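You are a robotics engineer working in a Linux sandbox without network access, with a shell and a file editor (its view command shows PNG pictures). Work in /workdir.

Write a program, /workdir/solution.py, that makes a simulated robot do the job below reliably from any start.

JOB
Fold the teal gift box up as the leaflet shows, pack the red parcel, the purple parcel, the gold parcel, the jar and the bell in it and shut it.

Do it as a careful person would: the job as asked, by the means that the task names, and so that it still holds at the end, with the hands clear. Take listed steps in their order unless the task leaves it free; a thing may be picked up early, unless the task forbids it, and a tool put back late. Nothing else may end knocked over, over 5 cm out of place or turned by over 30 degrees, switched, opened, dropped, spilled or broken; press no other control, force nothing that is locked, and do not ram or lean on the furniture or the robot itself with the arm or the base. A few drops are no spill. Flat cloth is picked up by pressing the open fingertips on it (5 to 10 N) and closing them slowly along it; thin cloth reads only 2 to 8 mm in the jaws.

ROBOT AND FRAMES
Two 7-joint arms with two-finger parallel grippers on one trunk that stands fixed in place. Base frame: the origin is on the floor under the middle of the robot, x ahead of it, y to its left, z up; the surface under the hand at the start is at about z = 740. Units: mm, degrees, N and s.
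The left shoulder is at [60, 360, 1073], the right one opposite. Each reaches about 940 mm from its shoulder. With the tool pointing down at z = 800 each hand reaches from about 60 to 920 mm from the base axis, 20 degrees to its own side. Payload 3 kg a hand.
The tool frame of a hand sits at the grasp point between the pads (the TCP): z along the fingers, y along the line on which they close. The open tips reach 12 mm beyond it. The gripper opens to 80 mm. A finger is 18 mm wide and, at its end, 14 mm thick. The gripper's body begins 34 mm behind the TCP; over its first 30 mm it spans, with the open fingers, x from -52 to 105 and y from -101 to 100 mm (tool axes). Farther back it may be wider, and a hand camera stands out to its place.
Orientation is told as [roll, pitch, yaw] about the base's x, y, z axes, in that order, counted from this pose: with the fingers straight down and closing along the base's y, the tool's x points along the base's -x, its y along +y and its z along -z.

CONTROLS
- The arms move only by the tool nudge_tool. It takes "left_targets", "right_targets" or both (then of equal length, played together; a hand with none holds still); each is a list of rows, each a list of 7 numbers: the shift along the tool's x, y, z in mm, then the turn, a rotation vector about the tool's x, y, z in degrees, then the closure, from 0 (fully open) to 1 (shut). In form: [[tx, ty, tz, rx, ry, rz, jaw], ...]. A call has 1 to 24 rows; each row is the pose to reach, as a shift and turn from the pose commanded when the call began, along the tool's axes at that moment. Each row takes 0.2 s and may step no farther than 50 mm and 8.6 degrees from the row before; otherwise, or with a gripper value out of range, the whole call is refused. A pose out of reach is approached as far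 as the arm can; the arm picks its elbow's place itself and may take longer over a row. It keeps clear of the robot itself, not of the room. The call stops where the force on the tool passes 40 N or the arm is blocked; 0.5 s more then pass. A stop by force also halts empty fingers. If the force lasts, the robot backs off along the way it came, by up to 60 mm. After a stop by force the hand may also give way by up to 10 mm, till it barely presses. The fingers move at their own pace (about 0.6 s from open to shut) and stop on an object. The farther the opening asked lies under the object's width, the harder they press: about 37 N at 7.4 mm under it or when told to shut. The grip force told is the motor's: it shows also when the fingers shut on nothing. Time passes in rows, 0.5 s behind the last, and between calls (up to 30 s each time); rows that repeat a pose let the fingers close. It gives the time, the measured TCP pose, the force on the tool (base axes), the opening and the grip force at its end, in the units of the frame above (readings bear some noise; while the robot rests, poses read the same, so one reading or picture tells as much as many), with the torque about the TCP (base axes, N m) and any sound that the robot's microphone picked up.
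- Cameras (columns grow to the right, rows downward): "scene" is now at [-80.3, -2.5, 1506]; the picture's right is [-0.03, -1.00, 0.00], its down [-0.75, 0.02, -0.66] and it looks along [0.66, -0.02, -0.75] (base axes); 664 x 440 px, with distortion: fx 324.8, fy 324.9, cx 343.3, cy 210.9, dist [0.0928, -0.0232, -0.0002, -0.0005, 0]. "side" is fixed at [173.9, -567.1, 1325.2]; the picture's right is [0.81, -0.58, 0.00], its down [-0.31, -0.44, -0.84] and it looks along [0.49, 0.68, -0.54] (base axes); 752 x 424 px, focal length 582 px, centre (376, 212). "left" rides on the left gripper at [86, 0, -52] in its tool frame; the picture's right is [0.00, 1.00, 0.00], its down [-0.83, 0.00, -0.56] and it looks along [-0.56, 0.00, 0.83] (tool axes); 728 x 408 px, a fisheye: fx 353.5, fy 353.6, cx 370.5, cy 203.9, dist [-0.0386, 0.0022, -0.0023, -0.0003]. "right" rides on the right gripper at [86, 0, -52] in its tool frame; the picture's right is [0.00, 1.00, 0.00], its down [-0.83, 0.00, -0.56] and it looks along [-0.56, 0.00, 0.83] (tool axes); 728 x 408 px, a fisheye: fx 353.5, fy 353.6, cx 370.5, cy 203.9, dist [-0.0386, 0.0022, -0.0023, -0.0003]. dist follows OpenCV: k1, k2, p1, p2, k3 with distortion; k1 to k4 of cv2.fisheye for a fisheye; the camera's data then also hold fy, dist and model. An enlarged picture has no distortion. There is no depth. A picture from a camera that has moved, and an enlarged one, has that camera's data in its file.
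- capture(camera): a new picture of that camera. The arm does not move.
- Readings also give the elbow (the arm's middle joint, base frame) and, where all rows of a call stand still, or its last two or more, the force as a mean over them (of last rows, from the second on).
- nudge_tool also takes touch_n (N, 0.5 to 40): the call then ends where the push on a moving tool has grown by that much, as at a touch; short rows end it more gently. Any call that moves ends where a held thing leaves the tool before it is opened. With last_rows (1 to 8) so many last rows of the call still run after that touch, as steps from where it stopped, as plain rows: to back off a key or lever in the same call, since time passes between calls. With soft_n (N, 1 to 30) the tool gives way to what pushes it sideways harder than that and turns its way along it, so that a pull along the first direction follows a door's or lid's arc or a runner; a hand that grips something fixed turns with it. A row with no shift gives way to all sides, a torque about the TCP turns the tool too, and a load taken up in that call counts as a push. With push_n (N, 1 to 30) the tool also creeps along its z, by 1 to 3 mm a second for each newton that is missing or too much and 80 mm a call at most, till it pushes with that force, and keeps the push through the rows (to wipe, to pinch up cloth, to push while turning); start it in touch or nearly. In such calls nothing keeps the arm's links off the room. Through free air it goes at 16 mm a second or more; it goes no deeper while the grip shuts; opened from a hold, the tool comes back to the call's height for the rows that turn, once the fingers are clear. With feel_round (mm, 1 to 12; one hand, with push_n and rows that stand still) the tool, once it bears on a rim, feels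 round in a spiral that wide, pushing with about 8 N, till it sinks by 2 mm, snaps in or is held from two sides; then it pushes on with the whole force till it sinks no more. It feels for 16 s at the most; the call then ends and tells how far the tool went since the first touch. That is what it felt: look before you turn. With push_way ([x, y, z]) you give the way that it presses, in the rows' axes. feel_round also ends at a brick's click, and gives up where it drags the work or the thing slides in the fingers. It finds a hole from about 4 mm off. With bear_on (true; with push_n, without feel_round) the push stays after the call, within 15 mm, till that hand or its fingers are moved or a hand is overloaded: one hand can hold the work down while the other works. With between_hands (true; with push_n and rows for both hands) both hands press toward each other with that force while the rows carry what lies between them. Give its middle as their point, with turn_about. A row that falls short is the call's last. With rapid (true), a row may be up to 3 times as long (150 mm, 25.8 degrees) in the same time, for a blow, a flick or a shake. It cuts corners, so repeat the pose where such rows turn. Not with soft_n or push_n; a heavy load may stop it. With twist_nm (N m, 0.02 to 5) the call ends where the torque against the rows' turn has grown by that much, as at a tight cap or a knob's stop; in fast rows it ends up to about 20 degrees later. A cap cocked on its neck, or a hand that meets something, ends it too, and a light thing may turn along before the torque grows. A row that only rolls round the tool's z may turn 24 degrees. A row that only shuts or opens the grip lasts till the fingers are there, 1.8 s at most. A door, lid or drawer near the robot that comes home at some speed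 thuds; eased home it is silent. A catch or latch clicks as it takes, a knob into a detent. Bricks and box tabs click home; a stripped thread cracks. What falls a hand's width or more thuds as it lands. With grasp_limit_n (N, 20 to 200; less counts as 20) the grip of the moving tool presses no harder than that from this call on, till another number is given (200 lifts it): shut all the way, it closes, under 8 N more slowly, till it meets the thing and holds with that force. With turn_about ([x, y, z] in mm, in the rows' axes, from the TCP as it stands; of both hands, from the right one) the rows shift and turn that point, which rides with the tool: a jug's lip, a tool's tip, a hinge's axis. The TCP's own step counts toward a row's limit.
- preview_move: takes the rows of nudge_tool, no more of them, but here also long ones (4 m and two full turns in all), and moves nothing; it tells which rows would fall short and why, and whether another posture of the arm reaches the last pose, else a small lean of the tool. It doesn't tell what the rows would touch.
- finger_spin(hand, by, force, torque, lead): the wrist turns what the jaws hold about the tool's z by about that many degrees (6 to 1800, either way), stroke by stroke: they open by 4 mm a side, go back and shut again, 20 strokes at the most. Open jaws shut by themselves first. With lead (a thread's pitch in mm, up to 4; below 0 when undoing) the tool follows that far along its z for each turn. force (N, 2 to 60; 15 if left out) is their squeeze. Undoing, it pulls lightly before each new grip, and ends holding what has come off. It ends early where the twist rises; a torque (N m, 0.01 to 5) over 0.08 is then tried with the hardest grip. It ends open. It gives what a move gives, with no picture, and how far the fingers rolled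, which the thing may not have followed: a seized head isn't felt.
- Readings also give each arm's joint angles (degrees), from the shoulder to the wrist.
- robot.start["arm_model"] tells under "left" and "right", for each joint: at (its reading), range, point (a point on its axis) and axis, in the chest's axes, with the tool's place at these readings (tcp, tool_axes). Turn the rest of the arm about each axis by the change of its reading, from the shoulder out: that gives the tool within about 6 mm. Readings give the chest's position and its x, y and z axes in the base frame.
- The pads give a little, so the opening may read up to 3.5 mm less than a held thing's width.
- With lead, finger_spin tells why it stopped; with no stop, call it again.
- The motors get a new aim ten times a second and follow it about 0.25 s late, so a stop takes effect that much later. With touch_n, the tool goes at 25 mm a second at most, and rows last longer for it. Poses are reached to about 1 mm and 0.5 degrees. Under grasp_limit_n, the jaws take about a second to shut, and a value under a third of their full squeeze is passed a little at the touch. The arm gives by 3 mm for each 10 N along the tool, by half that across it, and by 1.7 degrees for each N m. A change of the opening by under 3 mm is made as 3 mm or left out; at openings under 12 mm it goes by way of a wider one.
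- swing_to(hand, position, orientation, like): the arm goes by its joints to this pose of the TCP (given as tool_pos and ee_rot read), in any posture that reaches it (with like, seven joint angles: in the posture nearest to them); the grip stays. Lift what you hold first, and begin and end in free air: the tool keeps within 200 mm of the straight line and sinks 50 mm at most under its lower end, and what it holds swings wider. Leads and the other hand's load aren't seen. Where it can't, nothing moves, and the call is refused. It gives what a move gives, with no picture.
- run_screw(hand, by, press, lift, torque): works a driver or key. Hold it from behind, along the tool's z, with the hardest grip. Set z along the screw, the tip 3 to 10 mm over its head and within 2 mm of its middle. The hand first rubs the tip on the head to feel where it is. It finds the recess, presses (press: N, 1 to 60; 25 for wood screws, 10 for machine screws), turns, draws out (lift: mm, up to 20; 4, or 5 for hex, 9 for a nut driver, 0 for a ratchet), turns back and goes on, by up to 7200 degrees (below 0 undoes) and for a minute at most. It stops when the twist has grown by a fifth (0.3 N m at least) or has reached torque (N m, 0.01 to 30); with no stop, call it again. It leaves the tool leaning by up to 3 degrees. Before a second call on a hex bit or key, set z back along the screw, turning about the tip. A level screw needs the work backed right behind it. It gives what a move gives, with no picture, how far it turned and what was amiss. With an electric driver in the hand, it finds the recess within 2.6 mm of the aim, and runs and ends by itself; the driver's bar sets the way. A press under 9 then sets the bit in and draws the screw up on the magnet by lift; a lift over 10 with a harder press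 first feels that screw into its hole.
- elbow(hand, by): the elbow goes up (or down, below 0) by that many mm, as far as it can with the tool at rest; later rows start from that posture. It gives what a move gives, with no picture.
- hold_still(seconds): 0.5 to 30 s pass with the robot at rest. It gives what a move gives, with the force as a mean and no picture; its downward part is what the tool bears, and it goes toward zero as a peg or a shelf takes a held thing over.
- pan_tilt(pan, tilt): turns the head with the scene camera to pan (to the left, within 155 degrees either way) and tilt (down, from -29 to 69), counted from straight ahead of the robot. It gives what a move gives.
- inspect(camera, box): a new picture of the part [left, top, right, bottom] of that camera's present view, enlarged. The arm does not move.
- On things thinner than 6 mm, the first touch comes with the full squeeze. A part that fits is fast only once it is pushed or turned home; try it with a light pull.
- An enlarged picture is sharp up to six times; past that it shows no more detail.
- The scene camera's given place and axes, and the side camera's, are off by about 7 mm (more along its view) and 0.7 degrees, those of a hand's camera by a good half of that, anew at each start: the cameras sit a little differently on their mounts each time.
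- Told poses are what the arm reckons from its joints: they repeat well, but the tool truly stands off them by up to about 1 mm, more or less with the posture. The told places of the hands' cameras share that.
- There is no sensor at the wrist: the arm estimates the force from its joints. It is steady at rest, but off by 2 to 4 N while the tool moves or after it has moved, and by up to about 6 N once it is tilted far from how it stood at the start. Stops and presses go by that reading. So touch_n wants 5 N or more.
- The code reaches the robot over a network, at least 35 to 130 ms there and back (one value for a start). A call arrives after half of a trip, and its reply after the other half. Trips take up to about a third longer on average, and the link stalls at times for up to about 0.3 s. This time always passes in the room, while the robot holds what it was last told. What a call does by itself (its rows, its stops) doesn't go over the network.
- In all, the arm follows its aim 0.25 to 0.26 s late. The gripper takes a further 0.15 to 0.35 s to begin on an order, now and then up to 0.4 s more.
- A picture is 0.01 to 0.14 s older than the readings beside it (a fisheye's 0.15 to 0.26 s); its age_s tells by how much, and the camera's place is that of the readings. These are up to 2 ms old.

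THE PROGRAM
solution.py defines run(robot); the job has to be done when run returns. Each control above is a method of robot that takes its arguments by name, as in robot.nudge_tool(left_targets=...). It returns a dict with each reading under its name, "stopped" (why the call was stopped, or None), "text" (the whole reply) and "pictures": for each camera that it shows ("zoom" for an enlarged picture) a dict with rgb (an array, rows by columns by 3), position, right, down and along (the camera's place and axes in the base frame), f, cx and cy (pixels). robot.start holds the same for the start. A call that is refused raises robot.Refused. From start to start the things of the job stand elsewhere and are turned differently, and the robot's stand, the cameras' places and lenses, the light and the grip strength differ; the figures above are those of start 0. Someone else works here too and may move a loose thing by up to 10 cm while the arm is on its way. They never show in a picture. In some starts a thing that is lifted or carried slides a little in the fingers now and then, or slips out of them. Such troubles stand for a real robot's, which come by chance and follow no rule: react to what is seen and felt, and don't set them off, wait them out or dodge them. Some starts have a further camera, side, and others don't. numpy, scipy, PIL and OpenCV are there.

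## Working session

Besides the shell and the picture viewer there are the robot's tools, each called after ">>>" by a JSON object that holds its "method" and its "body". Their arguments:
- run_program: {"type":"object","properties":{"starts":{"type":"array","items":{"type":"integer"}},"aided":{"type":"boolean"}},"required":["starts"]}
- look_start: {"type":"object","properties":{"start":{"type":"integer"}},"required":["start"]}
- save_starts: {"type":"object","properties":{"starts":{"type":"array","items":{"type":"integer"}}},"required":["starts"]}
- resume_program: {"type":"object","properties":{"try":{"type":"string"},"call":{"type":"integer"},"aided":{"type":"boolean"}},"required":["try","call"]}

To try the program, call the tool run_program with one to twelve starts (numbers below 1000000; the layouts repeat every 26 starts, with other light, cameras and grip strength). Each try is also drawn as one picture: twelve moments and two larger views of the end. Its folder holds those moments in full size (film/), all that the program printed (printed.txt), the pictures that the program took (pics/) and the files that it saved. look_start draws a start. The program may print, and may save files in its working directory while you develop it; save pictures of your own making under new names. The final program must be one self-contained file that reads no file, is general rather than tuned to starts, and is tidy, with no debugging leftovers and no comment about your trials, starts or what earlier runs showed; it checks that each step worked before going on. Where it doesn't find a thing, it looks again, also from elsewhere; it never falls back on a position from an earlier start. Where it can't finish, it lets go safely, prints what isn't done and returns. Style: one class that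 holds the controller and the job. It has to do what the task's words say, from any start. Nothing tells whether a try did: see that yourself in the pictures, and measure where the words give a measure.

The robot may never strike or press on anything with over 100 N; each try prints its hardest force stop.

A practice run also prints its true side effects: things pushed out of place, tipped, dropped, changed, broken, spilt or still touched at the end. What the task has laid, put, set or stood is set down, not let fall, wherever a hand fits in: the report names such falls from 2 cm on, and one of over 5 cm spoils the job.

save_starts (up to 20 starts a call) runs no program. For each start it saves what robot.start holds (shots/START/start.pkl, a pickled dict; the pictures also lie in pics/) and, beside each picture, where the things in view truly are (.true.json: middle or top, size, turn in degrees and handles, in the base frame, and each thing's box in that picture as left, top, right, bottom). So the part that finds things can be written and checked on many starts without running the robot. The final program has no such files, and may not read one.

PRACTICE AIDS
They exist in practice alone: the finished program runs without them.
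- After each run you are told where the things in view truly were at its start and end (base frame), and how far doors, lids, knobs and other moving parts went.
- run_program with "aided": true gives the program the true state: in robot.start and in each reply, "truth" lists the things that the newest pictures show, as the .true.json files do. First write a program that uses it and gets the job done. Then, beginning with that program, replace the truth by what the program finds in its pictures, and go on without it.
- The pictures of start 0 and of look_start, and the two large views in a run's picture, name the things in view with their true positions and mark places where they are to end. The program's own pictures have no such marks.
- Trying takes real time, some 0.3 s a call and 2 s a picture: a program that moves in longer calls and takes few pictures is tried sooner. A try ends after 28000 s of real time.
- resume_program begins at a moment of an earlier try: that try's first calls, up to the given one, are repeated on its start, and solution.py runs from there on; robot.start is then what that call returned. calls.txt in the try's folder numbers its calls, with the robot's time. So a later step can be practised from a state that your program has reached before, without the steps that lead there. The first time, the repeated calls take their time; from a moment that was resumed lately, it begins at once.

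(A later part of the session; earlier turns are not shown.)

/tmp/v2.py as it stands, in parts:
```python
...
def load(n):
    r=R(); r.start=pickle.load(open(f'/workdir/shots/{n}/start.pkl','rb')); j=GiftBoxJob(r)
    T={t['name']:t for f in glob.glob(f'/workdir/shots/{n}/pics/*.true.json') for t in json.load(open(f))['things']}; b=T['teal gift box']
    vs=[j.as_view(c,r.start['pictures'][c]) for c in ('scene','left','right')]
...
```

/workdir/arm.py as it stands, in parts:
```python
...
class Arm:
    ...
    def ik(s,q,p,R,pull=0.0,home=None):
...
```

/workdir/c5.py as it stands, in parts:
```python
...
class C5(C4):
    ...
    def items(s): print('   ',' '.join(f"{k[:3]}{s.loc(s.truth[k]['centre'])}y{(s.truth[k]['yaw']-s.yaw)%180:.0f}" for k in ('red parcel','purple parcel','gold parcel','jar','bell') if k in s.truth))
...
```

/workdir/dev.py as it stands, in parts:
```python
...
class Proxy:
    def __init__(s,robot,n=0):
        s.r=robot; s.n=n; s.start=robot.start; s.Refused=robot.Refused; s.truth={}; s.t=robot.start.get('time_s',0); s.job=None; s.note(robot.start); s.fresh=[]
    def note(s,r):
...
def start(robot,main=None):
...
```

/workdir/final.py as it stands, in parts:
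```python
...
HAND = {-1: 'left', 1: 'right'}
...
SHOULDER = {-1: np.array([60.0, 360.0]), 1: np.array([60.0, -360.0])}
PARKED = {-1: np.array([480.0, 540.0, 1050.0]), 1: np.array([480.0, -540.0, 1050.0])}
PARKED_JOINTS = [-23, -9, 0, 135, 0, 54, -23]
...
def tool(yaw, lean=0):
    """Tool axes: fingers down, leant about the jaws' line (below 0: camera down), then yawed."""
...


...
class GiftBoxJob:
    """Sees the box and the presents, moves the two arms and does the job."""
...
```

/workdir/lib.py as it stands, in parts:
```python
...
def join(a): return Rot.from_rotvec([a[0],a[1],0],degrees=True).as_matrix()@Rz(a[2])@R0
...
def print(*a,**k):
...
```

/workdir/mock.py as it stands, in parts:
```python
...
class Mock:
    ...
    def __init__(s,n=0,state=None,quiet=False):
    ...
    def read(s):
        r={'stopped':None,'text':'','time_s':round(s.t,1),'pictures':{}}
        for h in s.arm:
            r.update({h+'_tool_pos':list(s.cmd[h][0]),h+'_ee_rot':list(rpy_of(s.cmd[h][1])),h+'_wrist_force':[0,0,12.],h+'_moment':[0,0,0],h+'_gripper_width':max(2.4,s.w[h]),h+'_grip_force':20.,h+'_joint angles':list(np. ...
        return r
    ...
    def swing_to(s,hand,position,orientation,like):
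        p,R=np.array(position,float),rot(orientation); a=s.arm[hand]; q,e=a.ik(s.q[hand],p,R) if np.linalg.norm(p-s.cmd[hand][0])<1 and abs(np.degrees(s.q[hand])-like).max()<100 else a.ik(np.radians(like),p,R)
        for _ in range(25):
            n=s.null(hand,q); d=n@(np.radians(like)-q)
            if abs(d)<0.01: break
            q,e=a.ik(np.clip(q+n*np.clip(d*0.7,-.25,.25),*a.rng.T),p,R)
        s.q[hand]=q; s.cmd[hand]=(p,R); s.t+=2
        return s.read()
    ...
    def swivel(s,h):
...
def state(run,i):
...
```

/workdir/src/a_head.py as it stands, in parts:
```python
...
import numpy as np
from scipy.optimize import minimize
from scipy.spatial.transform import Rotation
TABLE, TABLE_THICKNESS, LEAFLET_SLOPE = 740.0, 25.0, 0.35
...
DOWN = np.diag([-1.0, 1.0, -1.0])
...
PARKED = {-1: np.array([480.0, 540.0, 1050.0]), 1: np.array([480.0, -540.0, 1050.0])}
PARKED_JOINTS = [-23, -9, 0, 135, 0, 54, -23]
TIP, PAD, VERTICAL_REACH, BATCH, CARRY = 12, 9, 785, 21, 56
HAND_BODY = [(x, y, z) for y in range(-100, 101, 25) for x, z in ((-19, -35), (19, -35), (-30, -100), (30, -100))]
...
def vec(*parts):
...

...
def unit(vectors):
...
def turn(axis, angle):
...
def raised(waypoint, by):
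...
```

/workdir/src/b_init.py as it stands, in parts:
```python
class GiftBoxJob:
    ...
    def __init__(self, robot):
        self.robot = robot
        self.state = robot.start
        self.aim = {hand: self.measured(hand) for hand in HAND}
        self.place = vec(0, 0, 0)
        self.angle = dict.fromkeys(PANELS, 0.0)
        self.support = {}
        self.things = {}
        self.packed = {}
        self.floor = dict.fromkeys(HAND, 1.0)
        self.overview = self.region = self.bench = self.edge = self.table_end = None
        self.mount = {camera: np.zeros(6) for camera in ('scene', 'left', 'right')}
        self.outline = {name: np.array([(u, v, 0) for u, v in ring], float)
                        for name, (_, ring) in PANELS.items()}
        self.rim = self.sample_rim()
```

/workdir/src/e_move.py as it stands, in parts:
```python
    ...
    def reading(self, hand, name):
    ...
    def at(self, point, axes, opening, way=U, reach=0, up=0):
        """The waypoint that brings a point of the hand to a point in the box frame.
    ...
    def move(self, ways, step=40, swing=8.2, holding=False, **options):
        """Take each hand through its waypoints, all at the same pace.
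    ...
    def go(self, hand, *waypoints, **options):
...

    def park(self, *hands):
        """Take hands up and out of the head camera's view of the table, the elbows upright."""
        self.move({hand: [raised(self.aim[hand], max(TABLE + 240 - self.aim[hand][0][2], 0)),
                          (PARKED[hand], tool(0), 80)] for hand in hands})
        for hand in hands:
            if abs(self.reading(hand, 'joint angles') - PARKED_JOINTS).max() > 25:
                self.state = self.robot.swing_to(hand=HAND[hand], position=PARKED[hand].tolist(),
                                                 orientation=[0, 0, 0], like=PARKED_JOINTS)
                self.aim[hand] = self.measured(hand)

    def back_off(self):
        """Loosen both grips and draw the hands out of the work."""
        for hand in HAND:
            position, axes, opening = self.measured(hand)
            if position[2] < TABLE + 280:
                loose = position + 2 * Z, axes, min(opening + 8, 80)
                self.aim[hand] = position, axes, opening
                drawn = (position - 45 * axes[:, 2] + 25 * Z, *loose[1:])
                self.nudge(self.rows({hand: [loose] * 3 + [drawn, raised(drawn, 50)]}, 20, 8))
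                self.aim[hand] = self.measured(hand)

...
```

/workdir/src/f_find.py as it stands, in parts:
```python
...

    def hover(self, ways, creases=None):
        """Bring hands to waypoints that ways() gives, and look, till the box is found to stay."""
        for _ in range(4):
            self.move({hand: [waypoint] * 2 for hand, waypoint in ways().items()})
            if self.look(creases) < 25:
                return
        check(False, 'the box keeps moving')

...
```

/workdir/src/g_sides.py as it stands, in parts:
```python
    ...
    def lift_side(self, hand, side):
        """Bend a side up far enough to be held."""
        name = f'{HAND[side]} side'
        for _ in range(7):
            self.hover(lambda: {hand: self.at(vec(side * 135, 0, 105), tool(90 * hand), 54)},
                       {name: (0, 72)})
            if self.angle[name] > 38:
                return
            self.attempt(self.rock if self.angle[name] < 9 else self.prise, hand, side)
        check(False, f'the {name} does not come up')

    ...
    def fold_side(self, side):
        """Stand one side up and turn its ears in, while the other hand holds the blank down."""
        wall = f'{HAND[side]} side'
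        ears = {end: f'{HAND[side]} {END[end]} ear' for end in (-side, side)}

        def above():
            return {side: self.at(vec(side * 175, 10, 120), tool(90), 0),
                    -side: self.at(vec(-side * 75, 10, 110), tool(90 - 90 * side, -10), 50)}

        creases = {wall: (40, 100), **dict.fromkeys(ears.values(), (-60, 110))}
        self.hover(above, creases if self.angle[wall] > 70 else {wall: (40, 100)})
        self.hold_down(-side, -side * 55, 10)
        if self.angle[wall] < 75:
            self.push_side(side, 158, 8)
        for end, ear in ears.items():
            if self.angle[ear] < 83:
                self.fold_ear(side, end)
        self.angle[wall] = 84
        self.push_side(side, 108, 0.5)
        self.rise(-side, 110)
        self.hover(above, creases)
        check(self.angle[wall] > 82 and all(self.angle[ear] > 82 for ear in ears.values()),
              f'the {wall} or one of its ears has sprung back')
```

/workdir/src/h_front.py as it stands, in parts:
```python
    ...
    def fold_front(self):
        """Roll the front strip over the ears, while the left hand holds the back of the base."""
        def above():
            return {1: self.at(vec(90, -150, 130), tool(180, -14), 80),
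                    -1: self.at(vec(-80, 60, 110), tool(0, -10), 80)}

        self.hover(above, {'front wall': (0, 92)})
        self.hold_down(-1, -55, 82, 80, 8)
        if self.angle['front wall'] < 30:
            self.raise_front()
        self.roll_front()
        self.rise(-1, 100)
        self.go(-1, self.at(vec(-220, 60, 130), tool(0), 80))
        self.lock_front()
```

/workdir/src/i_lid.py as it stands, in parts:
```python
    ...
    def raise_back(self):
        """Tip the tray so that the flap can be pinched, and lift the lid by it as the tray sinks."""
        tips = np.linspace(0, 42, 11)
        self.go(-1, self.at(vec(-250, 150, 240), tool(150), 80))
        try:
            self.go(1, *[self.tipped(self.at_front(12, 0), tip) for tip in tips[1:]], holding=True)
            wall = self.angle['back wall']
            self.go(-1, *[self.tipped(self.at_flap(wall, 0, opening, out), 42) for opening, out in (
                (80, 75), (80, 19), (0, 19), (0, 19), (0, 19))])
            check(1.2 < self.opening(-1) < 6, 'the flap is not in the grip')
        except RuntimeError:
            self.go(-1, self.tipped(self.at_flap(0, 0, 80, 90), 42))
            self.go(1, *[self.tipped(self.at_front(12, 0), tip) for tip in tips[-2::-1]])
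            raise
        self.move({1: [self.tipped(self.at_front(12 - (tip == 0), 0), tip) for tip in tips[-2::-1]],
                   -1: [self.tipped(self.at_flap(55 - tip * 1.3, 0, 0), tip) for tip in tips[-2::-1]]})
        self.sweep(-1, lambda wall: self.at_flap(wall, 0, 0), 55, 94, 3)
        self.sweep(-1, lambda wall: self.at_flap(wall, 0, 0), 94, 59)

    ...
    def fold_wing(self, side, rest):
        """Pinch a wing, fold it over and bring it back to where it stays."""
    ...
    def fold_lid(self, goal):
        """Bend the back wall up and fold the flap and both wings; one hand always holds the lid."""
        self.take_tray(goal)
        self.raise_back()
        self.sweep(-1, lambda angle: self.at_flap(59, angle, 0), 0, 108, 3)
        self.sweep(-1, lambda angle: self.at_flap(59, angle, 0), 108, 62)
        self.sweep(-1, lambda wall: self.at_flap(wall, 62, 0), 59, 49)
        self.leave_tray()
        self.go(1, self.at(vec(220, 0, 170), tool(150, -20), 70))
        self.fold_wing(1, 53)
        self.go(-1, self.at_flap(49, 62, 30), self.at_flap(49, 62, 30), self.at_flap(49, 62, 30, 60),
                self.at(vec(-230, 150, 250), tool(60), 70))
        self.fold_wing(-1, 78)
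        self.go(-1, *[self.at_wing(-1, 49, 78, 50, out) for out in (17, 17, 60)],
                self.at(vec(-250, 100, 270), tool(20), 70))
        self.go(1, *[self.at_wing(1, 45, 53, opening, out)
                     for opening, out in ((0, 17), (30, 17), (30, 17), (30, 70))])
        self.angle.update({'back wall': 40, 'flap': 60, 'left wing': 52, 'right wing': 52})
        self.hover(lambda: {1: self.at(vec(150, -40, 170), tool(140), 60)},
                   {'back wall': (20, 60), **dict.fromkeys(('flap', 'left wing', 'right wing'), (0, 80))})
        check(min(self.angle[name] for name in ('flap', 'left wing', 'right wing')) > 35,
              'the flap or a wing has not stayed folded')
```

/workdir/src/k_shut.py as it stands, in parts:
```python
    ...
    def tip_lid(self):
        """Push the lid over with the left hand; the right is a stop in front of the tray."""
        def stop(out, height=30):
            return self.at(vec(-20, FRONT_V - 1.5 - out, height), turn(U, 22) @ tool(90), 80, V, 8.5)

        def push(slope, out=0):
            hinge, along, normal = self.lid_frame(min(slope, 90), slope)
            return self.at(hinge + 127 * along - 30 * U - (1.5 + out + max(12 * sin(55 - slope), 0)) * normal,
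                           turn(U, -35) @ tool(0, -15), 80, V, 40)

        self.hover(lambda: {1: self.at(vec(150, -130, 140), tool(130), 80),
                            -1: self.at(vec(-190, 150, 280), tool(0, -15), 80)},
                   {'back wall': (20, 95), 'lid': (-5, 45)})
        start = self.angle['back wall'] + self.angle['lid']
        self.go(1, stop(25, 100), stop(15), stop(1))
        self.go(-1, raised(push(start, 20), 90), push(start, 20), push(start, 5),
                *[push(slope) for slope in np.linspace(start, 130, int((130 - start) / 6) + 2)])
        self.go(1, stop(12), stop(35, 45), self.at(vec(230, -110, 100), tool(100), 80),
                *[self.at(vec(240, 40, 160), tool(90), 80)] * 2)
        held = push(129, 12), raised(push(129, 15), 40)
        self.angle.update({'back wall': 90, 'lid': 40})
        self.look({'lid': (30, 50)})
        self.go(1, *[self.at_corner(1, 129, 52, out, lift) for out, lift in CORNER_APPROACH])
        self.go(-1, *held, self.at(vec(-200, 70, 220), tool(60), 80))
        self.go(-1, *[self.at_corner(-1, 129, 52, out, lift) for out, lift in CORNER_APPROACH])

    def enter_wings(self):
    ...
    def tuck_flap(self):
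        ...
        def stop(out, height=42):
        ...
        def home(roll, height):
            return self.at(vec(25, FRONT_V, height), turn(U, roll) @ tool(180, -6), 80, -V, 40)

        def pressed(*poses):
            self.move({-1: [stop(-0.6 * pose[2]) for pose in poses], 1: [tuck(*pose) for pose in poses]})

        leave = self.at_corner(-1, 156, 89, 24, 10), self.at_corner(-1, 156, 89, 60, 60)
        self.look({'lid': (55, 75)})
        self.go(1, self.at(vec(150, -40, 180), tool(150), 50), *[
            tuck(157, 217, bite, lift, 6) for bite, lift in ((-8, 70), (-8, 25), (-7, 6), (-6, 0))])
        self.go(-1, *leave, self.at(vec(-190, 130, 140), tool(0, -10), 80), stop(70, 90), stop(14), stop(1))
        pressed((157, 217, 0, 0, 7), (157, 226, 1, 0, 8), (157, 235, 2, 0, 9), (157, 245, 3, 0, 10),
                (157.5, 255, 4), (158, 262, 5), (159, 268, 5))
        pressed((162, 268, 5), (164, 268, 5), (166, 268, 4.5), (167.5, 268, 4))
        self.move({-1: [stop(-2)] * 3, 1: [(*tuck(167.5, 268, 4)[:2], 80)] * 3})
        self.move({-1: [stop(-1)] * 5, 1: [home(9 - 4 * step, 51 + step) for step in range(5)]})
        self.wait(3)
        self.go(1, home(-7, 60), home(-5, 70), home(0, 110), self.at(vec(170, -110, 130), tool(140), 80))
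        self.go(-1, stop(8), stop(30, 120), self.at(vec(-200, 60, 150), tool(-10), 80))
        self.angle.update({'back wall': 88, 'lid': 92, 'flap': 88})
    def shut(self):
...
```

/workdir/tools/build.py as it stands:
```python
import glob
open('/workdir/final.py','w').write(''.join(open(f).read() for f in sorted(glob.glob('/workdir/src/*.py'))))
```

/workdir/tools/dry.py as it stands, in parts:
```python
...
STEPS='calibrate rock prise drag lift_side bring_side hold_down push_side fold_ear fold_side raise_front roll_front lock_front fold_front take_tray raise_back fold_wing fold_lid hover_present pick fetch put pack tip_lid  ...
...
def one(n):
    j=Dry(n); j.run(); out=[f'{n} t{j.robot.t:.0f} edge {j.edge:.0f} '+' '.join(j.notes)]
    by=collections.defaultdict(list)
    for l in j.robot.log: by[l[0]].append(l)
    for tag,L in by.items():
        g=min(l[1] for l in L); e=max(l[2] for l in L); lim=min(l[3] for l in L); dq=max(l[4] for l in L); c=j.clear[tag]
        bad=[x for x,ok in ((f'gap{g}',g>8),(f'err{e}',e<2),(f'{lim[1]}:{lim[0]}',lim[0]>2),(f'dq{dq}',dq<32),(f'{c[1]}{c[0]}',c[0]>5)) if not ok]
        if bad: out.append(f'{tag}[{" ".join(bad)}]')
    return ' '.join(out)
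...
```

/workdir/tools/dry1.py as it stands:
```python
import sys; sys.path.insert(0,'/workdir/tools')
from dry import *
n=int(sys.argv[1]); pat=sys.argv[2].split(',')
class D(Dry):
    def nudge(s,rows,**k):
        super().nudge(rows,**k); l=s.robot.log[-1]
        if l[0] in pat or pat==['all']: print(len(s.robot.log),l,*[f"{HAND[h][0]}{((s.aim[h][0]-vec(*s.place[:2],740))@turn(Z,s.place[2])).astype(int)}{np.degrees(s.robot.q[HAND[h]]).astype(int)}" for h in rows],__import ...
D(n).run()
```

```bash
cd /workdir; cat > /tmp/sw2.py <<'EOF'
import sys; sys.path.insert(0,'/workdir')
from mock import *
from final import tool,SHOULDER,HAND,PARKED,PARKED_JOINTS
for lk in ([-23,-9,0,135,0,54,-23],[-100,25,80,135,-25,60,-5],[-105,40,85,135,-40,65,0],[-110,55,85,135,-55,70,10]):
  out=[]
  for h,p,yaw in((-1,(500,250,900),-90),(1,(500,0,900),0),(-1,(430,330,860),-90),(-1,(620,330,860),0),(1,(450,100,860),90),(1,(620,150,860),0),(1,(350,50,860),90),(-1,(350,260,860),-90),(-1,(500,130,860),-90),(-1,(500,330,860),0),(-1,(500,330,860),-180)):
    m=Mock(0,quiet=True); H=HAND[h]; p=np.array(p,float); R=tool(yaw)
    m.swing_to(H,PARKED[h],[0,0,0],lk); s0=m.swivel(H)
    if not out: print('   ',np.degrees(m.q[H]).round())
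    p0,R0_=m.cmd[H]
    for f in np.linspace(0,1,12): m.q[H],e=m.arm[H].ik(m.q[H],p0+f*(p-p0),tool(yaw*f))
    out.append(f'{m.swivel(H):.0f}')
  print(round(s0),':',*out)
EOF
python /tmp/sw2.py; python - <<'EOF'
import pickle,numpy as np
np.set_printoptions(precision=2,suppress=True,linewidth=200)
s=pickle.load(open('/workdir/shots/0/start.pkl','rb'))
for k,v in s['arm_model']['left'].items(): print(k,np.array(v).tolist())
print([k for k in s])
EOF
```

```text
    [-23. -14.  -0. 138.  -0.  57. -23.]
0 : 0 11 -0 4 14 18 9 -2 5 2 0
    [-130.   38.  114.  135.  -38.   68.    6.]
39 : 38 -21 41 30 31 36 21 36 34 18 60
    [-125.   45.  112.  134.  -43.   72.   10.]
46 : 48 23 51 37 40 39 28 46 44 28 66
    [-120.   54.  110.  133.  -51.   79.   16.]
57 : 60 34 63 48 51 47 44 60 56 45 75
at [7.09, 13.62, 4.91, 113.5, -1.46, 53.01, 12.81]
range [[-164.0, 164.0], [-99.0, 99.0], [-164.0, 164.0], [6.0, 174.0], [-164.0, 164.0], [-33.0, 179.0], [-209.0, 119.0]]
point [[60.0, 360.0, 0.0], [60.0, 360.0, 0.0], [133.8, 350.8, 307.1], [212.2, 334.0, 287.8], [560.1, 257.5, 122.1], [560.1, 257.5, 122.1], [645.8, 238.1, 15.0]]
axis [[0.0, 0.0, -1.0], [0.1235, 0.9924, 0.0], [-0.2337, 0.0291, -0.9719], [0.2055, 0.9785, -0.0201], [-0.7784, 0.1759, 0.6027], [0.2205, 0.9754, 0.0002], [0.0011, -0.0005, 1.0]]
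slides [False, False, False, False, False, False, False]
tcp [645.7, 238.2, -85.0]
tool_axes [[-1.0, -0.0013, 0.0011], [-0.0013, 1.0, 0.0005], [-0.0011, 0.0005, -1.0]]
['stopped', 'text', 'time_s', 'left_tool_pos', 'left_ee_rot', 'left_wrist_force', 'left_moment', 'left_gripper_width', 'left_grip_force', 'left_joint angles', 'left_elbow', 'right_tool_pos', 'right_ee_rot', 'right_wrist_force', 'right_moment', 'right_gripper_width', 'right_grip_force', 'right_joint angles', 'right_elbow', 'chest position', 'chest axes', 'head pan, tilt', 'pictures', 'arm_model']
```

```bash
cd /workdir; python - <<'EOF'
s=open('src/e_move.py').read()
a=s.index('    def park(self'); b=s.index('    def back_off')
s=s[:a]+'''    def spread(self, hand):
        """Swing an elbow outward, out of the other arm's way, while the hand stays."""
        position, axes, opening = self.aim[hand]
        arm, joints = self.arms[hand], self.reading(hand, 'joint angles')

        def misfit(angles):
            frame, shift, points = np.eye(3), self.reading('chest', 'position'), []
            for point, axis, change in zip(arm['point'], arm['axis'], angles - arm['at']):
                points.append(frame @ point + shift)
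                frame = frame @ turn(axis, change)
                shift = points[-1] - frame @ point
            line = unit(points[4] - points[0])
            aside = turn(line, hand * SWIVEL) @ unit(np.cross(line, Z))
            return np.r_[frame @ arm['tcp'] + shift - position, (points[3] - points[0]) @ aside / 5,
                         200 * (frame @ np.transpose(arm['tool_axes']) - axes).ravel()]

        way = position[:2] - SHOULDER[hand]
        heading = hand * np.degrees(np.arctan2(way[1], way[0]))
        seed = vec(heading - 55, 40, 70, joints[3], -45, 55, 0)
        seed[6] = min(range(-200, 120, 20), key=lambda roll: abs(misfit(np.r_[seed[:6], roll])).sum())
        like = least_squares(misfit, seed, bounds=np.transpose(arm['range']), max_nfev=25).x
        if abs(like - joints).max() > 20:
            orientation = Rotation.from_matrix(axes @ DOWN).as_euler('xyz', degrees=True)
            self.state = self.robot.swing_to(hand=HAND[hand], position=position.tolist(),
                                             orientation=orientation.tolist(), like=like.tolist())

    def park(self, *hands):
        """Take hands up and out of the head camera's view of the table."""
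        self.move({hand: [raised(self.aim[hand], max(TABLE + 240 - self.aim[hand][0][2], 0)),
                          (PARKED[hand], tool(0), 80)] for hand in hands})
        for hand in hands:
            self.spread(hand)

'''+s[b:]
s=s.replace("self.reading('chest', 'position')","vec(*self.state['chest position'])").replace("position, axes, opening = self.aim[hand]\n        arm, joints","position, axes, _ = self.aim[hand]\n        arm, joints")
open('src/e_move.py','w').write(s)
s=open('src/a_head.py').read()
s=s.replace("import minimize","import least_squares, minimize").replace("PARKED_JOINTS = [-23, -9, 0, 135, 0, 54, -23]\n","").replace("TIP, PAD, VERTICAL_REACH, BATCH, CARRY = 12, 9, 785, 21, 56","TIP, PAD, VERTICAL_REACH, SWIVEL, BATCH, CARRY = 12, 9, 785, 33, 21, 56")
open('src/a_head.py','w').write(s)
s=open('src/b_init.py').read()
s=s.replace("        self.aim =","        self.arms = {hand: robot.start['arm_model'][name] for hand, name in HAND.items()}\n        self.aim =")
open('src/b_init.py','w').write(s)
s=open('src/f_find.py').read()
s=s.replace("""            self.move({hand: [waypoint] * 2 for hand, waypoint in ways().items()})
""","""            self.move({hand: [waypoint] * 2 for hand, waypoint in ways().items()})
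            for hand in ways():
                self.spread(hand)
""")
open('src/f_find.py','w').write(s)
s=open('mock.py').read()
s=s.replace("r={'stopped':None,","r={'chest position':s.start['chest position'],'stopped':None,")
s=s.replace("a.ik(s.q[hand],p,R) if np.linalg.norm(p-s.cmd[hand][0])<1 and abs(np.degrees(s.q[hand])-like).max()<100 else a.ik(np.radians(like),p,R)","a.ik(np.radians(like),p,R); s.swings+=1")
s=s.replace("s.t=0;","s.t=0; s.swings=0;")
open('mock.py','w').write(s)
s=open('tools/dry.py').read()
s=s.replace("t{j.robot.t:.0f} edge","t{j.robot.t:.0f} sw{j.robot.swings} edge")
open('tools/dry.py','w').write(s)
s=open('dev.py').read()
s=s.replace("def __init__(s,robot,n=0):\n        p=Proxy(robot,n); p.job=s;","def __init__(s,robot,n=0):\n        p=Proxy(robot,n); p.job=s; p.start={'arm_model':{'left':0,'right':0},**p.start};")
open('dev.py','w').write(s)
EOF
python tools/build.py; export OMP_NUM_THREADS=1 OPENBLAS_NUM_THREADS=1; time python tools/dry.py 0 1 2 3
```

```text
0 t489 sw12 edge 409 [469 192]m3 path m-7 [493 168]m-1 [501 184]m19 prise[red2] push_side[gap-1 dq41] fold_ear[dq45 left-3] raise_back[lj7:0] fold_wing[rj2:0 left-19] pack[lid-27] tuck_flap[gap-8]
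1 t539 sw9 edge 463 [523 312]m16 path m14 [571 288]m12 [555 208]m-3 fetch purp 0 fetch gold 22 fetch gold 0 fetch gold 0 rock[rj4:0] prise[red2] push_side[gap-1] raise_back[err55 lj4:0 dq38] fold_lid[lj2:0] fold_wing[err16 lj4:0 purple-4] hover_present[lid-5] pick[lid-5] pack[lid-27] fetch[lid-2] tip_lid[gap4 err16 lj4:0] tuck_flap[gap-11 err6 lj4:0]
2 t492 sw11 edge 360 [491 208]m17 path m4 [491 192]m28 [491 152]m39 prise[red2] push_side[gap-1] raise_back[lj7:0] fold_wing[rj2:0 left-6] pack[lid-27] tuck_flap[gap-8]
3 t497 sw13 edge 315 [454 240]m12 path m14 [462 232]m14 [478 192]m14 push_side[gap-1 dq47] fold_ear[dq44] raise_back[lj7:1] fold_wing[rj2:0 dq32 left1] pack[lid-27] tuck_flap[gap-35]
real	0m14.306s
user	0m26.274s
sys	0m0.266s
```

```bash
cd /workdir; export OMP_NUM_THREADS=1 OPENBLAS_NUM_THREADS=1; python tools/dry1.py 3 push_side,fold_ear,raise_back,fold_lid,fold_wing,take_tray,tip_lid,enter_wings,tuck_flap | cut -c1-250 | sed 's/  */ /g'
```

```text
43 ('push_side', 10, 0, (34, 'rj7'), 4) r[105 -20 37][ 9 53 46 105 -53 46 85] 
44 ('push_side', -1, 0, (34, 'rj7'), 1) r[ 97 -20 24][ 11 55 45 103 -54 46 85] black-body1:-1 black-body2:11 body1-body1:21
45 ('push_side', 8, 0, (34, 'rj7'), 4) r[145 -20 119][ -1 42 55 114 -47 48 80] flange-body1:70 link-body2:73 hand-body1:74
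46 ('fold_ear', 42, 0, (21, 'rj7'), 7) r[119 -66 36][ 9 49 46 113 -55 42 90] 
47 ('fold_ear', 30, 0, (29, 'rj7'), 2) r[115 -43 36][ 9 51 46 110 -54 43 87] 
48 ('fold_ear', 38, 0, (26, 'rj7'), 3) r[117 -88 96][ 5 42 53 118 -49 45 89] 
49 ('fold_ear', 35, 0, (33, 'rj7'), 4) r[119 66 36][ 8 58 45 93 -51 50 74] 
50 ('fold_ear', 19, 0, (40, 'rj2'), 2) r[115 43 36][ 8 57 45 97 -52 49 77] 
51 ('fold_ear', 26, 0, (38, 'rj2'), 3) r[117 88 96][ 6 55 48 91 -47 56 70] 
52 ('push_side', 26, 0, (34, 'rj7'), 9) r[120 -20 47][ 7 51 47 108 -53 45 84] 
53 ('push_side', 29, 0, (35, 'rj7'), 4) r[145 -20 119][ -1 41 55 114 -46 48 80] 
58 ('push_side', 10, 0, (19, 'lj4'), 14) l[-105 -19 37][-71 34 57 151 -75 29 53] 
59 ('push_side', -1, 0, (23, 'lj4'), 1) l[-97 -19 24][-67 37 54 149 -78 30 57] body1-black:-1 body2-black:11 body1-body1:21
60 ('push_side', 8, 0, (17, 'lj4'), 17) l[-145 -19 119][-103 25 89 156 -50 33 30] body1-flange:70 body2-link:73 body1-hand:74
61 ('fold_ear', 35, 0, (22, 'lj4'), 9) l[-119 66 36][-60 39 51 137 -64 32 43] 
62 ('fold_ear', 19, 0, (33, 'lj4'), 1) l[-115 43 36][-61 36 51 141 -65 30 45] 
63 ('fold_ear', 26, 0, (34, 'lj4'), 6) l[-117 88 96][-67 34 61 136 -52 38 36] 
64 ('fold_ear', 42, 0, (7, 'lj4'), 36) l[-119 -66 36][-58 19 40 159 -68 13 49] 
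65 ('fold_ear', 30, 0, (15, 'lj4'), 1) l[-115 -43 36][-57 22 42 156 -65 16 47] 
66 ('fold_ear', 38, 0, (5, 'lj4'), 44) l[-117 -88 96][-117 16 102 169 -49 21 32] 
67 ('push_side', 26, 0, (8, 'lj4'), 28) l[-120 -19 47][-56 20 43 154 -55 17 39] 
68 ('push_side', 29, 0, (14, 'lj4'), 47) l[-145 -19 119][-116 6 107 160 -17 22 7] 
89 ('take_tray', 157, 0, (45, 'rj2'), 12) r[ 61 -70 121][ 1 54 63 109 -60 49 3] 
90 ('take_tray', 162, 0, (37, 'rj2'), 4) r[ 61 -70 23][ 7 62 53 106 -68 42 6] 
91 ('take_tray', 191, 0, (37, 'rj2'), 2) r[ 61 -70 23][ 5 61 53 107 -68 41 5] 
92 ('raise_back', 190, 0, (34, 'lj4'), 8) l[-249 149 252][-64 13 53 120 -13 52 57] 
93 ('raise_back', 178, 0, (40, 'rj2'), 5) r[ 61 -87 42][ 25 45 40 116 -107 53 50] 
94 ('raise_back', 178, 0, (1, 'lj7'), 8) l[-89 190 262][-47 49 49 85 22 94 112] 
95 ('raise_back', 182, 0, (8, 'lj7'), 5) r[ 61 -70 22][ 6 60 51 107 -66 40 5] l[-89 194 172][-48 52 47 92 17 79 96] 
96 ('raise_back', 128, 0, (29, 'lj7'), 10) l[-89 59 210][-90 24 79 140 40 51 48] 
97 ('raise_back', 136, 0, (27, 'lj7'), 11) l[-89 181 180][-50 48 48 98 19 76 92] 
98 ('fold_lid', 116, 0, (11, 'lj2'), 8) l[-89 143 164][-92 88 75 141 18 6 -19] 
99 ('fold_lid', 121, 0, (16, 'lj2'), 7) l[-89 155 180][-78 48 72 132 33 27 27] 
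100 ('fold_lid', 162, 0, (46, 'lj4'), 6) l[-89 185 164][-67 46 63 122 30 35 39] 
101 ('fold_lid', 163, 0, (38, 'rj2'), 4) r[ 61 -70 96][ 1 53 59 111 -60 45 2] 
102 ('fold_lid', 194, 0, (38, 'rj4'), 9) r[223 -2 181][-35 32 72 136 -57 24 20] 
103 ('fold_wing', 212, 0, (0, 'rj2'), 10) r[144 160 100][-27 99 76 92 -21 38 -45] 
104 ('fold_wing', 84, 0, (5, 'rj2'), 14) r[114 139 118][ 66 43 -26 98 -7 27 57] 
105 ('fold_wing', 96, 0, (29, 'rj6'), 13) r[133 143 115][ 9 44 31 111 -5 -3 8] 
106 ('fold_lid', 156, 0, (47, 'lj4'), 5) l[-229 149 262][-78 19 71 119 -22 55 -24] 
107 ('fold_wing', 214, 0, (19, 'lj2'), 6) l[-144 160 100][-69 79 64 95 -5 77 -70] 
108 ('fold_wing', 77, 0, (23, 'lj2'), 32) l[-114 139 118][ 21 19 -16 143 12 -6 -3] 
109 ('fold_wing', 87, 0, (26, 'lj6'), 23) l[-122 139 118][-41 23 38 143 0 -4 -15] 
110 ('fold_lid', 104, 0, (24, 'lj4'), 10) l[-249 99 282][-109 14 98 127 -17 55 -70] 
111 ('fold_lid', 299, 0, (33, 'rj6'), 6) r[165 121 139][ -1 39 39 119 -4 0 7] 
112 ('fold_lid', 229, 0, (38, 'rj6'), 8) r[150 -39 182][ 18 18 32 121 -14 43 10] 
114 ('take_tray', 249, 0, (47, 'rj2'), 6) r[ 61 -70 121][ 0 51 61 111 -57 47 1] 
115 ('take_tray', 257, 0, (39, 'rj2'), 4) r[ 61 -70 23][ 7 59 51 107 -66 40 5] 
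116 ('take_tray', 287, 0, (40, 'rj2'), 2) r[ 61 -70 23][ 1 57 51 112 -66 38 3] 
193 ('tip_lid', 267, 0, (22, 'lj1'), 9) r[ 150 -130 152][-18 26 70 136 -39 41 42] l[-193 149 291][-78 25 77 116 -11 58 -85] 
194 ('tip_lid', 147, 0, (7, 'rj7'), 12) r[-19 -88 37][ 33 48 32 101 -70 44 110] 
195 ('tip_lid', 81, 0, (37, 'lj2'), 13) l[-33 23 203][-55 33 69 120 -5 76 -63] 
196 ('tip_lid', 21, 0, (41, 'lj4'), 3) l[-33 -32 177][-63 28 74 133 -3 69 -66] 
197 ('tip_lid', 31, 0, (5, 'rj7'), 11) r[240 40 172][-22 25 57 124 -30 45 55] 
198 ('tip_lid', 47, 0, (48, 'rj2'), 5) r[110 7 120][-14 51 57 112 -13 41 60] 
199 ('tip_lid', 46, 0, (37, 'lj4'), 8) l[-199 70 232][-109 7 105 136 -9 45 -26] 
200 ('tip_lid', 71, 0, (36, 'lj1'), 17) l[-110 7 120][-122 -27 120 132 48 71 -18] 
201 ('enter_wings', 39, 0, (39, 'lj4'), 2) l[-84 2 115][-121 -25 122 134 54 69 -18] r[ 84 2 115][-12 53 57 113 -12 32 62] 
202 ('enter_wings', 39, 0, (29, 'lj4'), 4) l[-110 -20 75][-123 -23 125 144 68 56 -45] r[110 -20 75][-11 49 50 126 -24 10 58] 
203 ('enter_wings', 93, 0, (45, 'rj6'), 5) r[136 4 131][-22 45 59 127 -21 18 56] 
204 ('tuck_flap', 44, 0, (46, 'rj4'), 5) r[ 26 -57 100][ 4 50 55 109 -61 45 2] 
205 ('tuck_flap', 48, 0, (25, 'lj3'), 7) l[-105 142 127][-138 -33 138 110 31 63 -143] 
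206 ('tuck_flap', 11, 0, (8, 'lj3'), 9) l[14 90 46][-143 -47 156 95 26 80 -179] 
207 ('tuck_flap', 10, 0, (8, 'lj3'), 1) l[14 86 46][-142 -46 156 96 26 79 -179] r[ 26 -29 86][ 7 50 50 106 -67 43 5] 
208 ('tuck_flap', 19, 0, (8, 'lj3'), 1) l[14 87 46][-142 -46 156 96 26 79 -179] r[ 26 -36 67][ 8 52 49 106 -69 42 7] 
209 ('tuck_flap', 19, 0, (8, 'lj3'), 0) l[14 87 46][-143 -46 156 95 26 79 -179] r[ 26 -36 67][ 8 52 49 106 -69 42 7] 
210 ('tuck_flap', -8, 0, (8, 'lj3'), 4) l[14 88 46][-143 -46 156 95 26 80 -179] r[ 26 -32 61][ 3 61 56 99 -52 50 -9] black-body1:-8 bar-flange:-4 black-body2:-3
211 ('tuck_flap', -35, 0, (37, 'rj4'), 9) r[ 170 -109 142][-21 28 69 136 -42 41 30] bar-flange:80 elbow-flange:81 fore-flange:81
212 ('tuck_flap', 77, 0, (8, 'lj3'), 7) l[-200 60 162][-122 -9 120 140 14 35 -114] 
Done.
```

```bash
cd /workdir; python - <<'EOF'
s=open('src/e_move.py').read()
s=s.replace("def spread(self, hand):","def spread(self, hand, swivel=SWIVEL):").replace("hand * SWIVEL) @","hand * swivel) @")
s=s.replace("seed = vec(heading - 55, 40, 70, joints[3], -45, 55, 0)","seed = vec(heading - 1.6 * swivel, 10 + swivel, 2 * swivel, joints[3], -swivel, 55, 0)")
open('src/e_move.py','w').write(s)
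s=open('src/i_lid.py').read()
s=s.replace("""        self.go(-1, self.at(vec(-250, 150, 240), tool(150), 80))
""","""        self.go(-1, self.at(vec(-250, 150, 240), tool(150), 80))
        self.spread(-1, 10)
""").replace("""        self.go(1, self.at(vec(220, 0, 170), tool(150, -20), 70))
""","""        self.go(1, self.at(vec(220, 0, 170), tool(150, -20), 70))
        self.spread(1, 11)
""").replace("""tool(60), 70))
        self.fold_wing(-1""","""tool(60), 70))
        self.spread(-1, 12)
        self.fold_wing(-1""")
open('src/i_lid.py','w').write(s)
EOF
python tools/build.py
cat > tools/scan.py <<'EOF'
"""scan.py stage : kinematic margins of a stage over box places and swivels"""
import sys; sys.path.insert(0,'/workdir/tools')
from dry import *
import itertools
class S(Dry):
    def __init__(s,place,sw):
        super().__init__(0); s.place=vec(*place,-90); s.sw=sw; s.edge=place[0]-90; s.things={'x':(vec(0,0,0),vec(1,1,1),0)}
    def spread(s,hand,swivel=SWIVEL): super().spread(hand,s.sw.get(swivel,swivel))
    def nudge(s,rows,**k):
        f=sys._getframe(1)
        while f.f_code.co_name not in STEPS: f=f.f_back
        s.robot.tag=f.f_code.co_name+(str(f.f_locals.get('side','')) if 'side' in f.f_locals else ''); GiftBoxJob.nudge(s,rows,**k)
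def summary(j,tags):
    L=[l for l in j.robot.log if l[0] in tags]
    g=min(l[1] for l in L); e=max(l[2] for l in L); lim=min(l[3] for l in L); dq=max(l[4] for l in L)
    return ' '.join(x for x,ok in ((f'g{g}',g>8),(f'E{e}',e<2),(f'{lim[1]}:{lim[0]}',lim[0]>5),(f'd{dq}',dq<24)) if not ok) or 'ok'
def lid(a):
    place,v=a; j=S(place,{10:v,11:v,12:v}); j.park(-1,1); j.fold_lid(j.place)
    return ' / '.join(summary(j,t) for t in (('raise_back','fold_lid'),('fold_wing1',),('fold_wing-1',)))
if __name__=='__main__':
    from multiprocessing import Pool
    f=globals()[sys.argv[1]]; places=eval(sys.argv[2]); vs=eval(sys.argv[3])
    with Pool(2) as p:
        for pl in places: print(pl,' || '.join(f'{v}: {r}' for v,r in zip(vs,p.map(f,[(pl,v) for v in vs]))),flush=True)
EOF
export OMP_NUM_THREADS=1 OPENBLAS_NUM_THREADS=1; time python tools/scan.py lid "[(x,y) for x in (440,490,540,590,640) for y in (80,180,280)]" "(-12,0,12,24)"
```

```text
(440, 80) -12: d25 / d25 / ok || 0: ok / d26 / d29 || 12: E70 lj2:0 d27 / E113 rj1:0 d79 / d34 || 24: lj2:0 d27 / rj2:4 / d34
(440, 180) -12: ok / ok / ok || 0: ok / ok / d31 || 12: lj7:0 / rj2:2 / d35 || 24: lj7:0 / rj2:2 / d35
(440, 280) -12: ok / ok / ok || 0: ok / ok / ok || 12: lj7:1 / rj2:0 / d35 || 24: lj7:1 / rj2:0 / d35
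(490, 80) -12: ok / ok / ok || 0: lj7:5 / ok / ok || 12: lj7:0 / ok / d25 || 24: lj7:0 / ok / d25
(490, 180) -12: ok / ok / ok || 0: ok / ok / ok || 12: lj7:0 / ok / d26 || 24: lj7:0 / rj2:0 / d26
(490, 280) -12: ok / ok / ok || 0: ok / ok / ok || 12: lj7:0 / rj2:2 / d27 || 24: lj7:0 / rj2:2 / d27
(540, 80) -12: E20 lj4:0 d25 / ok / ok || 0: E20 lj4:0 d45 / ok / ok || 12: E9 lj7:0 d60 / ok / ok || 24: E9 lj7:0 d60 / ok / ok
(540, 180) -12: E12 lj4:0 d27 / ok / ok || 0: E12 lj4:0 d47 / ok / ok || 12: E12 lj4:0 d58 / ok / ok || 24: E12 lj4:0 d58 / ok / ok
(540, 280) -12: E29 lj4:0 d37 / ok / ok || 0: E29 lj4:0 d37 / ok / ok || 12: E29 lj4:0 d37 / rj2:3 / ok || 24: E29 lj4:0 d37 / rj2:3 / ok
(590, 80) -12: E49 lj2:0 d40 / g-2 / ok || 0: E49 lj2:0 d40 / ok / ok || 12: E49 lj2:0 d40 / ok / ok || 24: E49 lj2:0 d40 / ok / ok
(590, 180) -12: E52 lj2:0 d59 / ok / ok || 0: E52 lj2:0 d59 / ok / ok || 12: E52 lj2:0 d59 / ok / ok || 24: E52 lj2:0 d59 / rj2:4 / lj2:5
(590, 280) -12: E68 lj2:0 d38 / E15 rj4:0 d43 / E27 lj4:0 d29 || 0: E68 lj2:0 d38 / E15 rj4:0 d28 / E27 lj4:0 d24 || 12: E68 lj2:0 d38 / E15 rj4:0 / E27 lj4:0 d24 || 24: E68 lj2:0 d38 / E15 rj4:0 / E27 lj4:0 d24
(640, 80) -12: E87 lj2:0 d42 / E11 rj4:0 d28 / E12 lj4:0 d29 || 0: E87 lj2:0 d42 / E11 rj4:0 d29 / E12 lj4:0 || 12: E87 lj2:0 d42 / E11 rj4:0 d31 / E12 lj4:0 || 24: E87 lj2:0 d42 / E11 rj4:0 d32 / E12 lj4:0
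(640, 180) -12: E91 lj2:0 d56 / E26 rj4:0 d35 / E32 lj4:0 d29 || 0: E91 lj2:0 d56 / E26 rj4:0 d24 / E32 lj4:0 d29 || 12: E91 lj2:0 d56 / E26 rj4:0 d25 / E32 lj4:0 d29 || 24: E91 lj2:0 d56 / E26 rj4:0 d25 / E32 lj4:0 d29
(640, 280) -12: E106 lj2:0 d39 / E53 rj4:0 d53 / E62 lj4:0 d28 || 0: E106 lj2:0 d39 / E53 rj4:0 d34 / E62 lj4:0 d28 || 12: E106 lj2:0 d39 / E53 rj4:0 d27 / E62 lj4:0 d28 || 24: E106 lj2:0 d39 / E53 rj4:0 d27 / E62 lj4:0 d28
real	0m37.937s
user	1m13.712s
sys	0m0.134s
```

```bash
cd /workdir; python - <<'EOF'
s=open('src/f_find.py').read()
s=s.replace("def hover(self, ways, creases=None):","def hover(self, ways, creases=None, swivel=SWIVEL):").replace("                self.spread(hand)\n","                self.spread(hand, swivel)\n")
open('src/f_find.py','w').write(s)
s=open('src/k_shut.py').read()
s=s.replace("""        self.go(-1, *held, self.at(vec(-200, 70, 220), tool(60), 80))
""","""        self.go(-1, *held, self.at(vec(-200, 70, 220), tool(60), 80))
        self.spread(-1, 13)
""").replace("""        self.go(-1, *leave, self.at(vec(-190, 130, 140), tool(0, -10), 80), stop(70, 90), stop(14), stop(1))
""","""        self.go(-1, *leave, self.at(vec(-190, 130, 140), tool(0, -10), 80))
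        self.spread(-1, 14)
        self.go(-1, stop(70, 90), stop(14), stop(1))
""").replace("""        self.go(1, self.at(vec(150, -40, 180), tool(150), 50), *[
            tuck""","""        self.go(1, self.at(vec(150, -40, 180), tool(150), 50))
        self.spread(1, 15)
        self.go(1, *[
            tuck""").replace("{'back wall': (20, 95), 'lid': (-5, 45)})","{'back wall': (20, 95), 'lid': (-5, 45)}, 16)")
open('src/k_shut.py','w').write(s)
s=open('tools/scan.py').read()
s=s.replace("s.place=vec(*place,-90)","s.place=vec(*place,-90)[:3]").replace("if __name__","""def shut(a):
    place,v=a; v=np.broadcast_to(v,4); j=S(place,{16:v[0],13:v[1],14:v[2],15:v[3]}); j.park(-1,1); j.angle.update({'back wall':40}); j.shut()
    return ' / '.join(summary(j,t) for t in (('tip_lid',),('enter_wings',),('tuck_flap',)))
if __name__""").replace("{10:v,11:v,12:v}","{10:v+.1,11:v+.1,12:v+.1}")
open('tools/scan.py','w').write(s)
EOF
sed -i 's/abs(like - joints).max() > 20/abs(like - joints).max() > 12/' src/e_move.py
python tools/build.py; export OMP_NUM_THREADS=1 OPENBLAS_NUM_THREADS=1; time python tools/scan.py shut "[(x,y) for x in (440,500,560,620) for y in (80,180,280)]" "(0,20,35,50)"
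```

```text
(440, 80) 0: rj7:4 / ok / g-8 || 20: d40 / ok / g-8 d31 || 35: rj7:0 d24 / ok / g-8 || 50: rj7:0 d26 / ok / g-8
(440, 180) 0: ok / ok / g-8 || 20: rj7:1 / ok / g-8 || 35: rj7:0 / ok / g-8 || 50: rj7:0 / ok / g-8
(440, 280) 0: ok / ok / g-8 || 20: ok / ok / g-8 || 35: ok / ok / g-8 || 50: rj7:5 / ok / g-8
(500, 80) 0: ok / ok / g-8 || 20: rj7:1 / ok / g-8 || 35: rj7:0 / ok / g-8 || 50: rj7:0 / ok / g-8
(500, 180) 0: ok / ok / g-8 || 20: ok / ok / g-8 || 35: ok / ok / g-8 || 50: rj7:4 / ok / g-8
(500, 280) 0: ok / ok / g-8 || 20: ok / ok / g-8 || 35: ok / ok / g-8 || 50: ok / ok / g-8
(560, 80) 0: E33 lj4:0 d32 / ok / g-13 E37 lj4:0 || 20: E33 lj4:0 d32 / ok / g-13 E37 lj4:0 || 35: E33 lj4:0 d32 / ok / g-13 E37 lj4:0 || 50: E33 lj4:0 d31 / ok / g-13 E37 lj4:0 d29
(560, 180) 0: E22 lj4:0 / ok / g-20 E14 lj4:0 || 20: E22 lj4:0 / ok / g-15 E14 lj4:0 || 35: E22 lj4:0 / ok / g-11 E14 lj4:0 d30 || 50: E22 lj4:0 d31 / ok / g-9 E14 lj4:0 d35
(560, 280) 0: g-16 E19 lj4:0 / ok / g-28 lj4:0 d29 || 20: g-16 E19 lj4:0 / ok / g-9 lj4:0 d28 || 35: g-16 E19 lj4:0 / ok / g-8 lj4:0 d27 || 50: g-16 E19 lj4:0 d35 / ok / g-8 lj4:0 d26
(620, 80) 0: E80 lj4:0 / ok / g-36 E83 lj4:0 || 20: E80 lj4:0 / ok / g-36 E83 lj4:0 || 35: E80 lj4:0 / ok / g-36 E83 lj4:0 || 50: E80 lj4:0 d33 / ok / g-36 E83 lj4:0 d29
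(620, 180) 0: E69 lj4:0 / ok / g-52 E61 lj4:0 || 20: E69 lj4:0 / ok / g-52 E61 lj4:0 || 35: E69 lj4:0 / ok / g-52 E61 lj4:0 || 50: E69 lj4:0 d32 / ok / g-52 E61 lj4:0 d30
(620, 280) 0: g-3 E67 lj4:0 / ok / g-68 E48 lj4:0 d25 || 20: g-3 E67 lj4:0 / ok / g-69 E48 lj4:0 d25 || 35: g-3 E67 lj4:0 / ok / g-69 E48 lj4:0 d25 || 50: g-3 E67 lj4:0 d36 / ok / g-69 E48 lj4:0 d28
real	0m28.516s
user	0m53.344s
sys	0m0.192s
```

```bash
cd /workdir; sed -i 's/self\.spread(\(-\?1\), 1[0-9])/self.set_elbow(\1)/; s/self\.spread(/self.set_elbow(/; s/def spread(self, hand, swivel=SWIVEL)/def set_elbow(self, hand, swivel=0)/; s/creases=None, swivel=SWIVEL/creases=None, swivel=0/; s/(-5, 45)}, 16)/(-5, 45)})/' src/*.py
python - <<'EOF'
s=open('src/e_move.py').read()
s=s.replace('''"""Swing an elbow outward, out of the other arm's way, while the hand stays."""''','''"""Stand an elbow upright or swing it outward by an angle, while the hand stays."""''')
open('src/e_move.py','w').write(s)
s=open('src/g_sides.py').read()
s=s.replace("{name: (0, 72)})","{name: (0, 72)}, SWIVEL)").replace("else {wall: (40, 100)})","else {wall: (40, 100)}, SWIVEL)").replace("self.hover(above, creases)\n","self.hover(above, creases, SWIVEL)\n")
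open('src/g_sides.py','w').write(s)
s=open('src/h_front.py').read()
s=s.replace("{'front wall': (0, 92)})","{'front wall': (0, 92)}, SWIVEL)")
open('src/h_front.py','w').write(s)
s=open('tools/scan.py').read()
s=s.replace("def spread(s,hand,swivel=SWIVEL): super().spread(hand,s.sw.get(swivel,swivel))","def set_elbow(s,hand,swivel=0): super().set_elbow(hand,s.sw.get(swivel,swivel))").replace("{10:v+.1,11:v+.1,12:v+.1}","{0:v}").replace("v=np.broadcast_to(v,4); j=S(place,{16:v[0],13:v[1],14:v[2],15:v[3]})","j=S(place,{0:v})")
open('tools/scan.py','w').write(s)
EOF
python tools/build.py; export OMP_NUM_THREADS=1 OPENBLAS_NUM_THREADS=1; time python tools/dry.py 0 2 4 5 9 10 14 22
cat > solution.py <<'EOF'
import sys; sys.path.insert(0,'/workdir')
from dev import *
def run(robot): start(robot)
EOF
```

```text
0 t501 sw18 edge 409 [469 192]m3 path m-7 [493 168]m-1 [501 184]m19 prise[red2] push_side[gap-1 dq41] fold_ear[dq45 left-3] fold_wing[left-19] pack[lid-27] tuck_flap[gap-8]
2 t508 sw19 edge 360 [491 208]m17 path m4 [491 192]m28 [491 152]m39 prise[red2] push_side[gap-1] fold_wing[left-6] pack[lid-27] tuck_flap[gap-8]
4 t511 sw18 edge 409 [469 312]m11 path m19 [509 240]m10 [501 296]m10 push_side[gap-1] fold_ear[dq32] raise_back[lj7:2] fold_wing[gold5] pack[lid-27] tuck_flap[gap-8]
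5 t512 sw19 edge 410 [493 256]m17 path m17 [501 232]m13 [501 200]m15 prise[bell2] push_side[gap-1] fold_wing[left1] pack[lid-27] tuck_flap[gap-8]
9 t505 sw16 edge 422 [513 248]m17 path m6 [497 192]m42 [521 160]m17 prise[red4] push_side[gap-1] fold_wing[red5] pack[lid-27] tuck_flap[gap-8]
10 t509 sw19 edge 409 [501 192]m13 path m25 [485 208]m14 [509 168]m13 push_side[gap-1] pack[lid-27] tuck_flap[gap-8]
14 t513 sw18 edge 405 [497 192]m15 path m19 [489 192]m31 [497 160]m16 push_side[gap-1] fold_wing[left-13] hover_present[lid-3] pack[lid-27] tuck_flap[gap-8]
22 t510 sw18 edge 409 [501 192]m31 path m21 [493 192]m21 [501 152]m25 push_side[gap-1] fold_wing[left-19] pack[lid-27] tuck_flap[gap-8]
real	0m25.140s
user	0m48.533s
sys	0m0.237s
```

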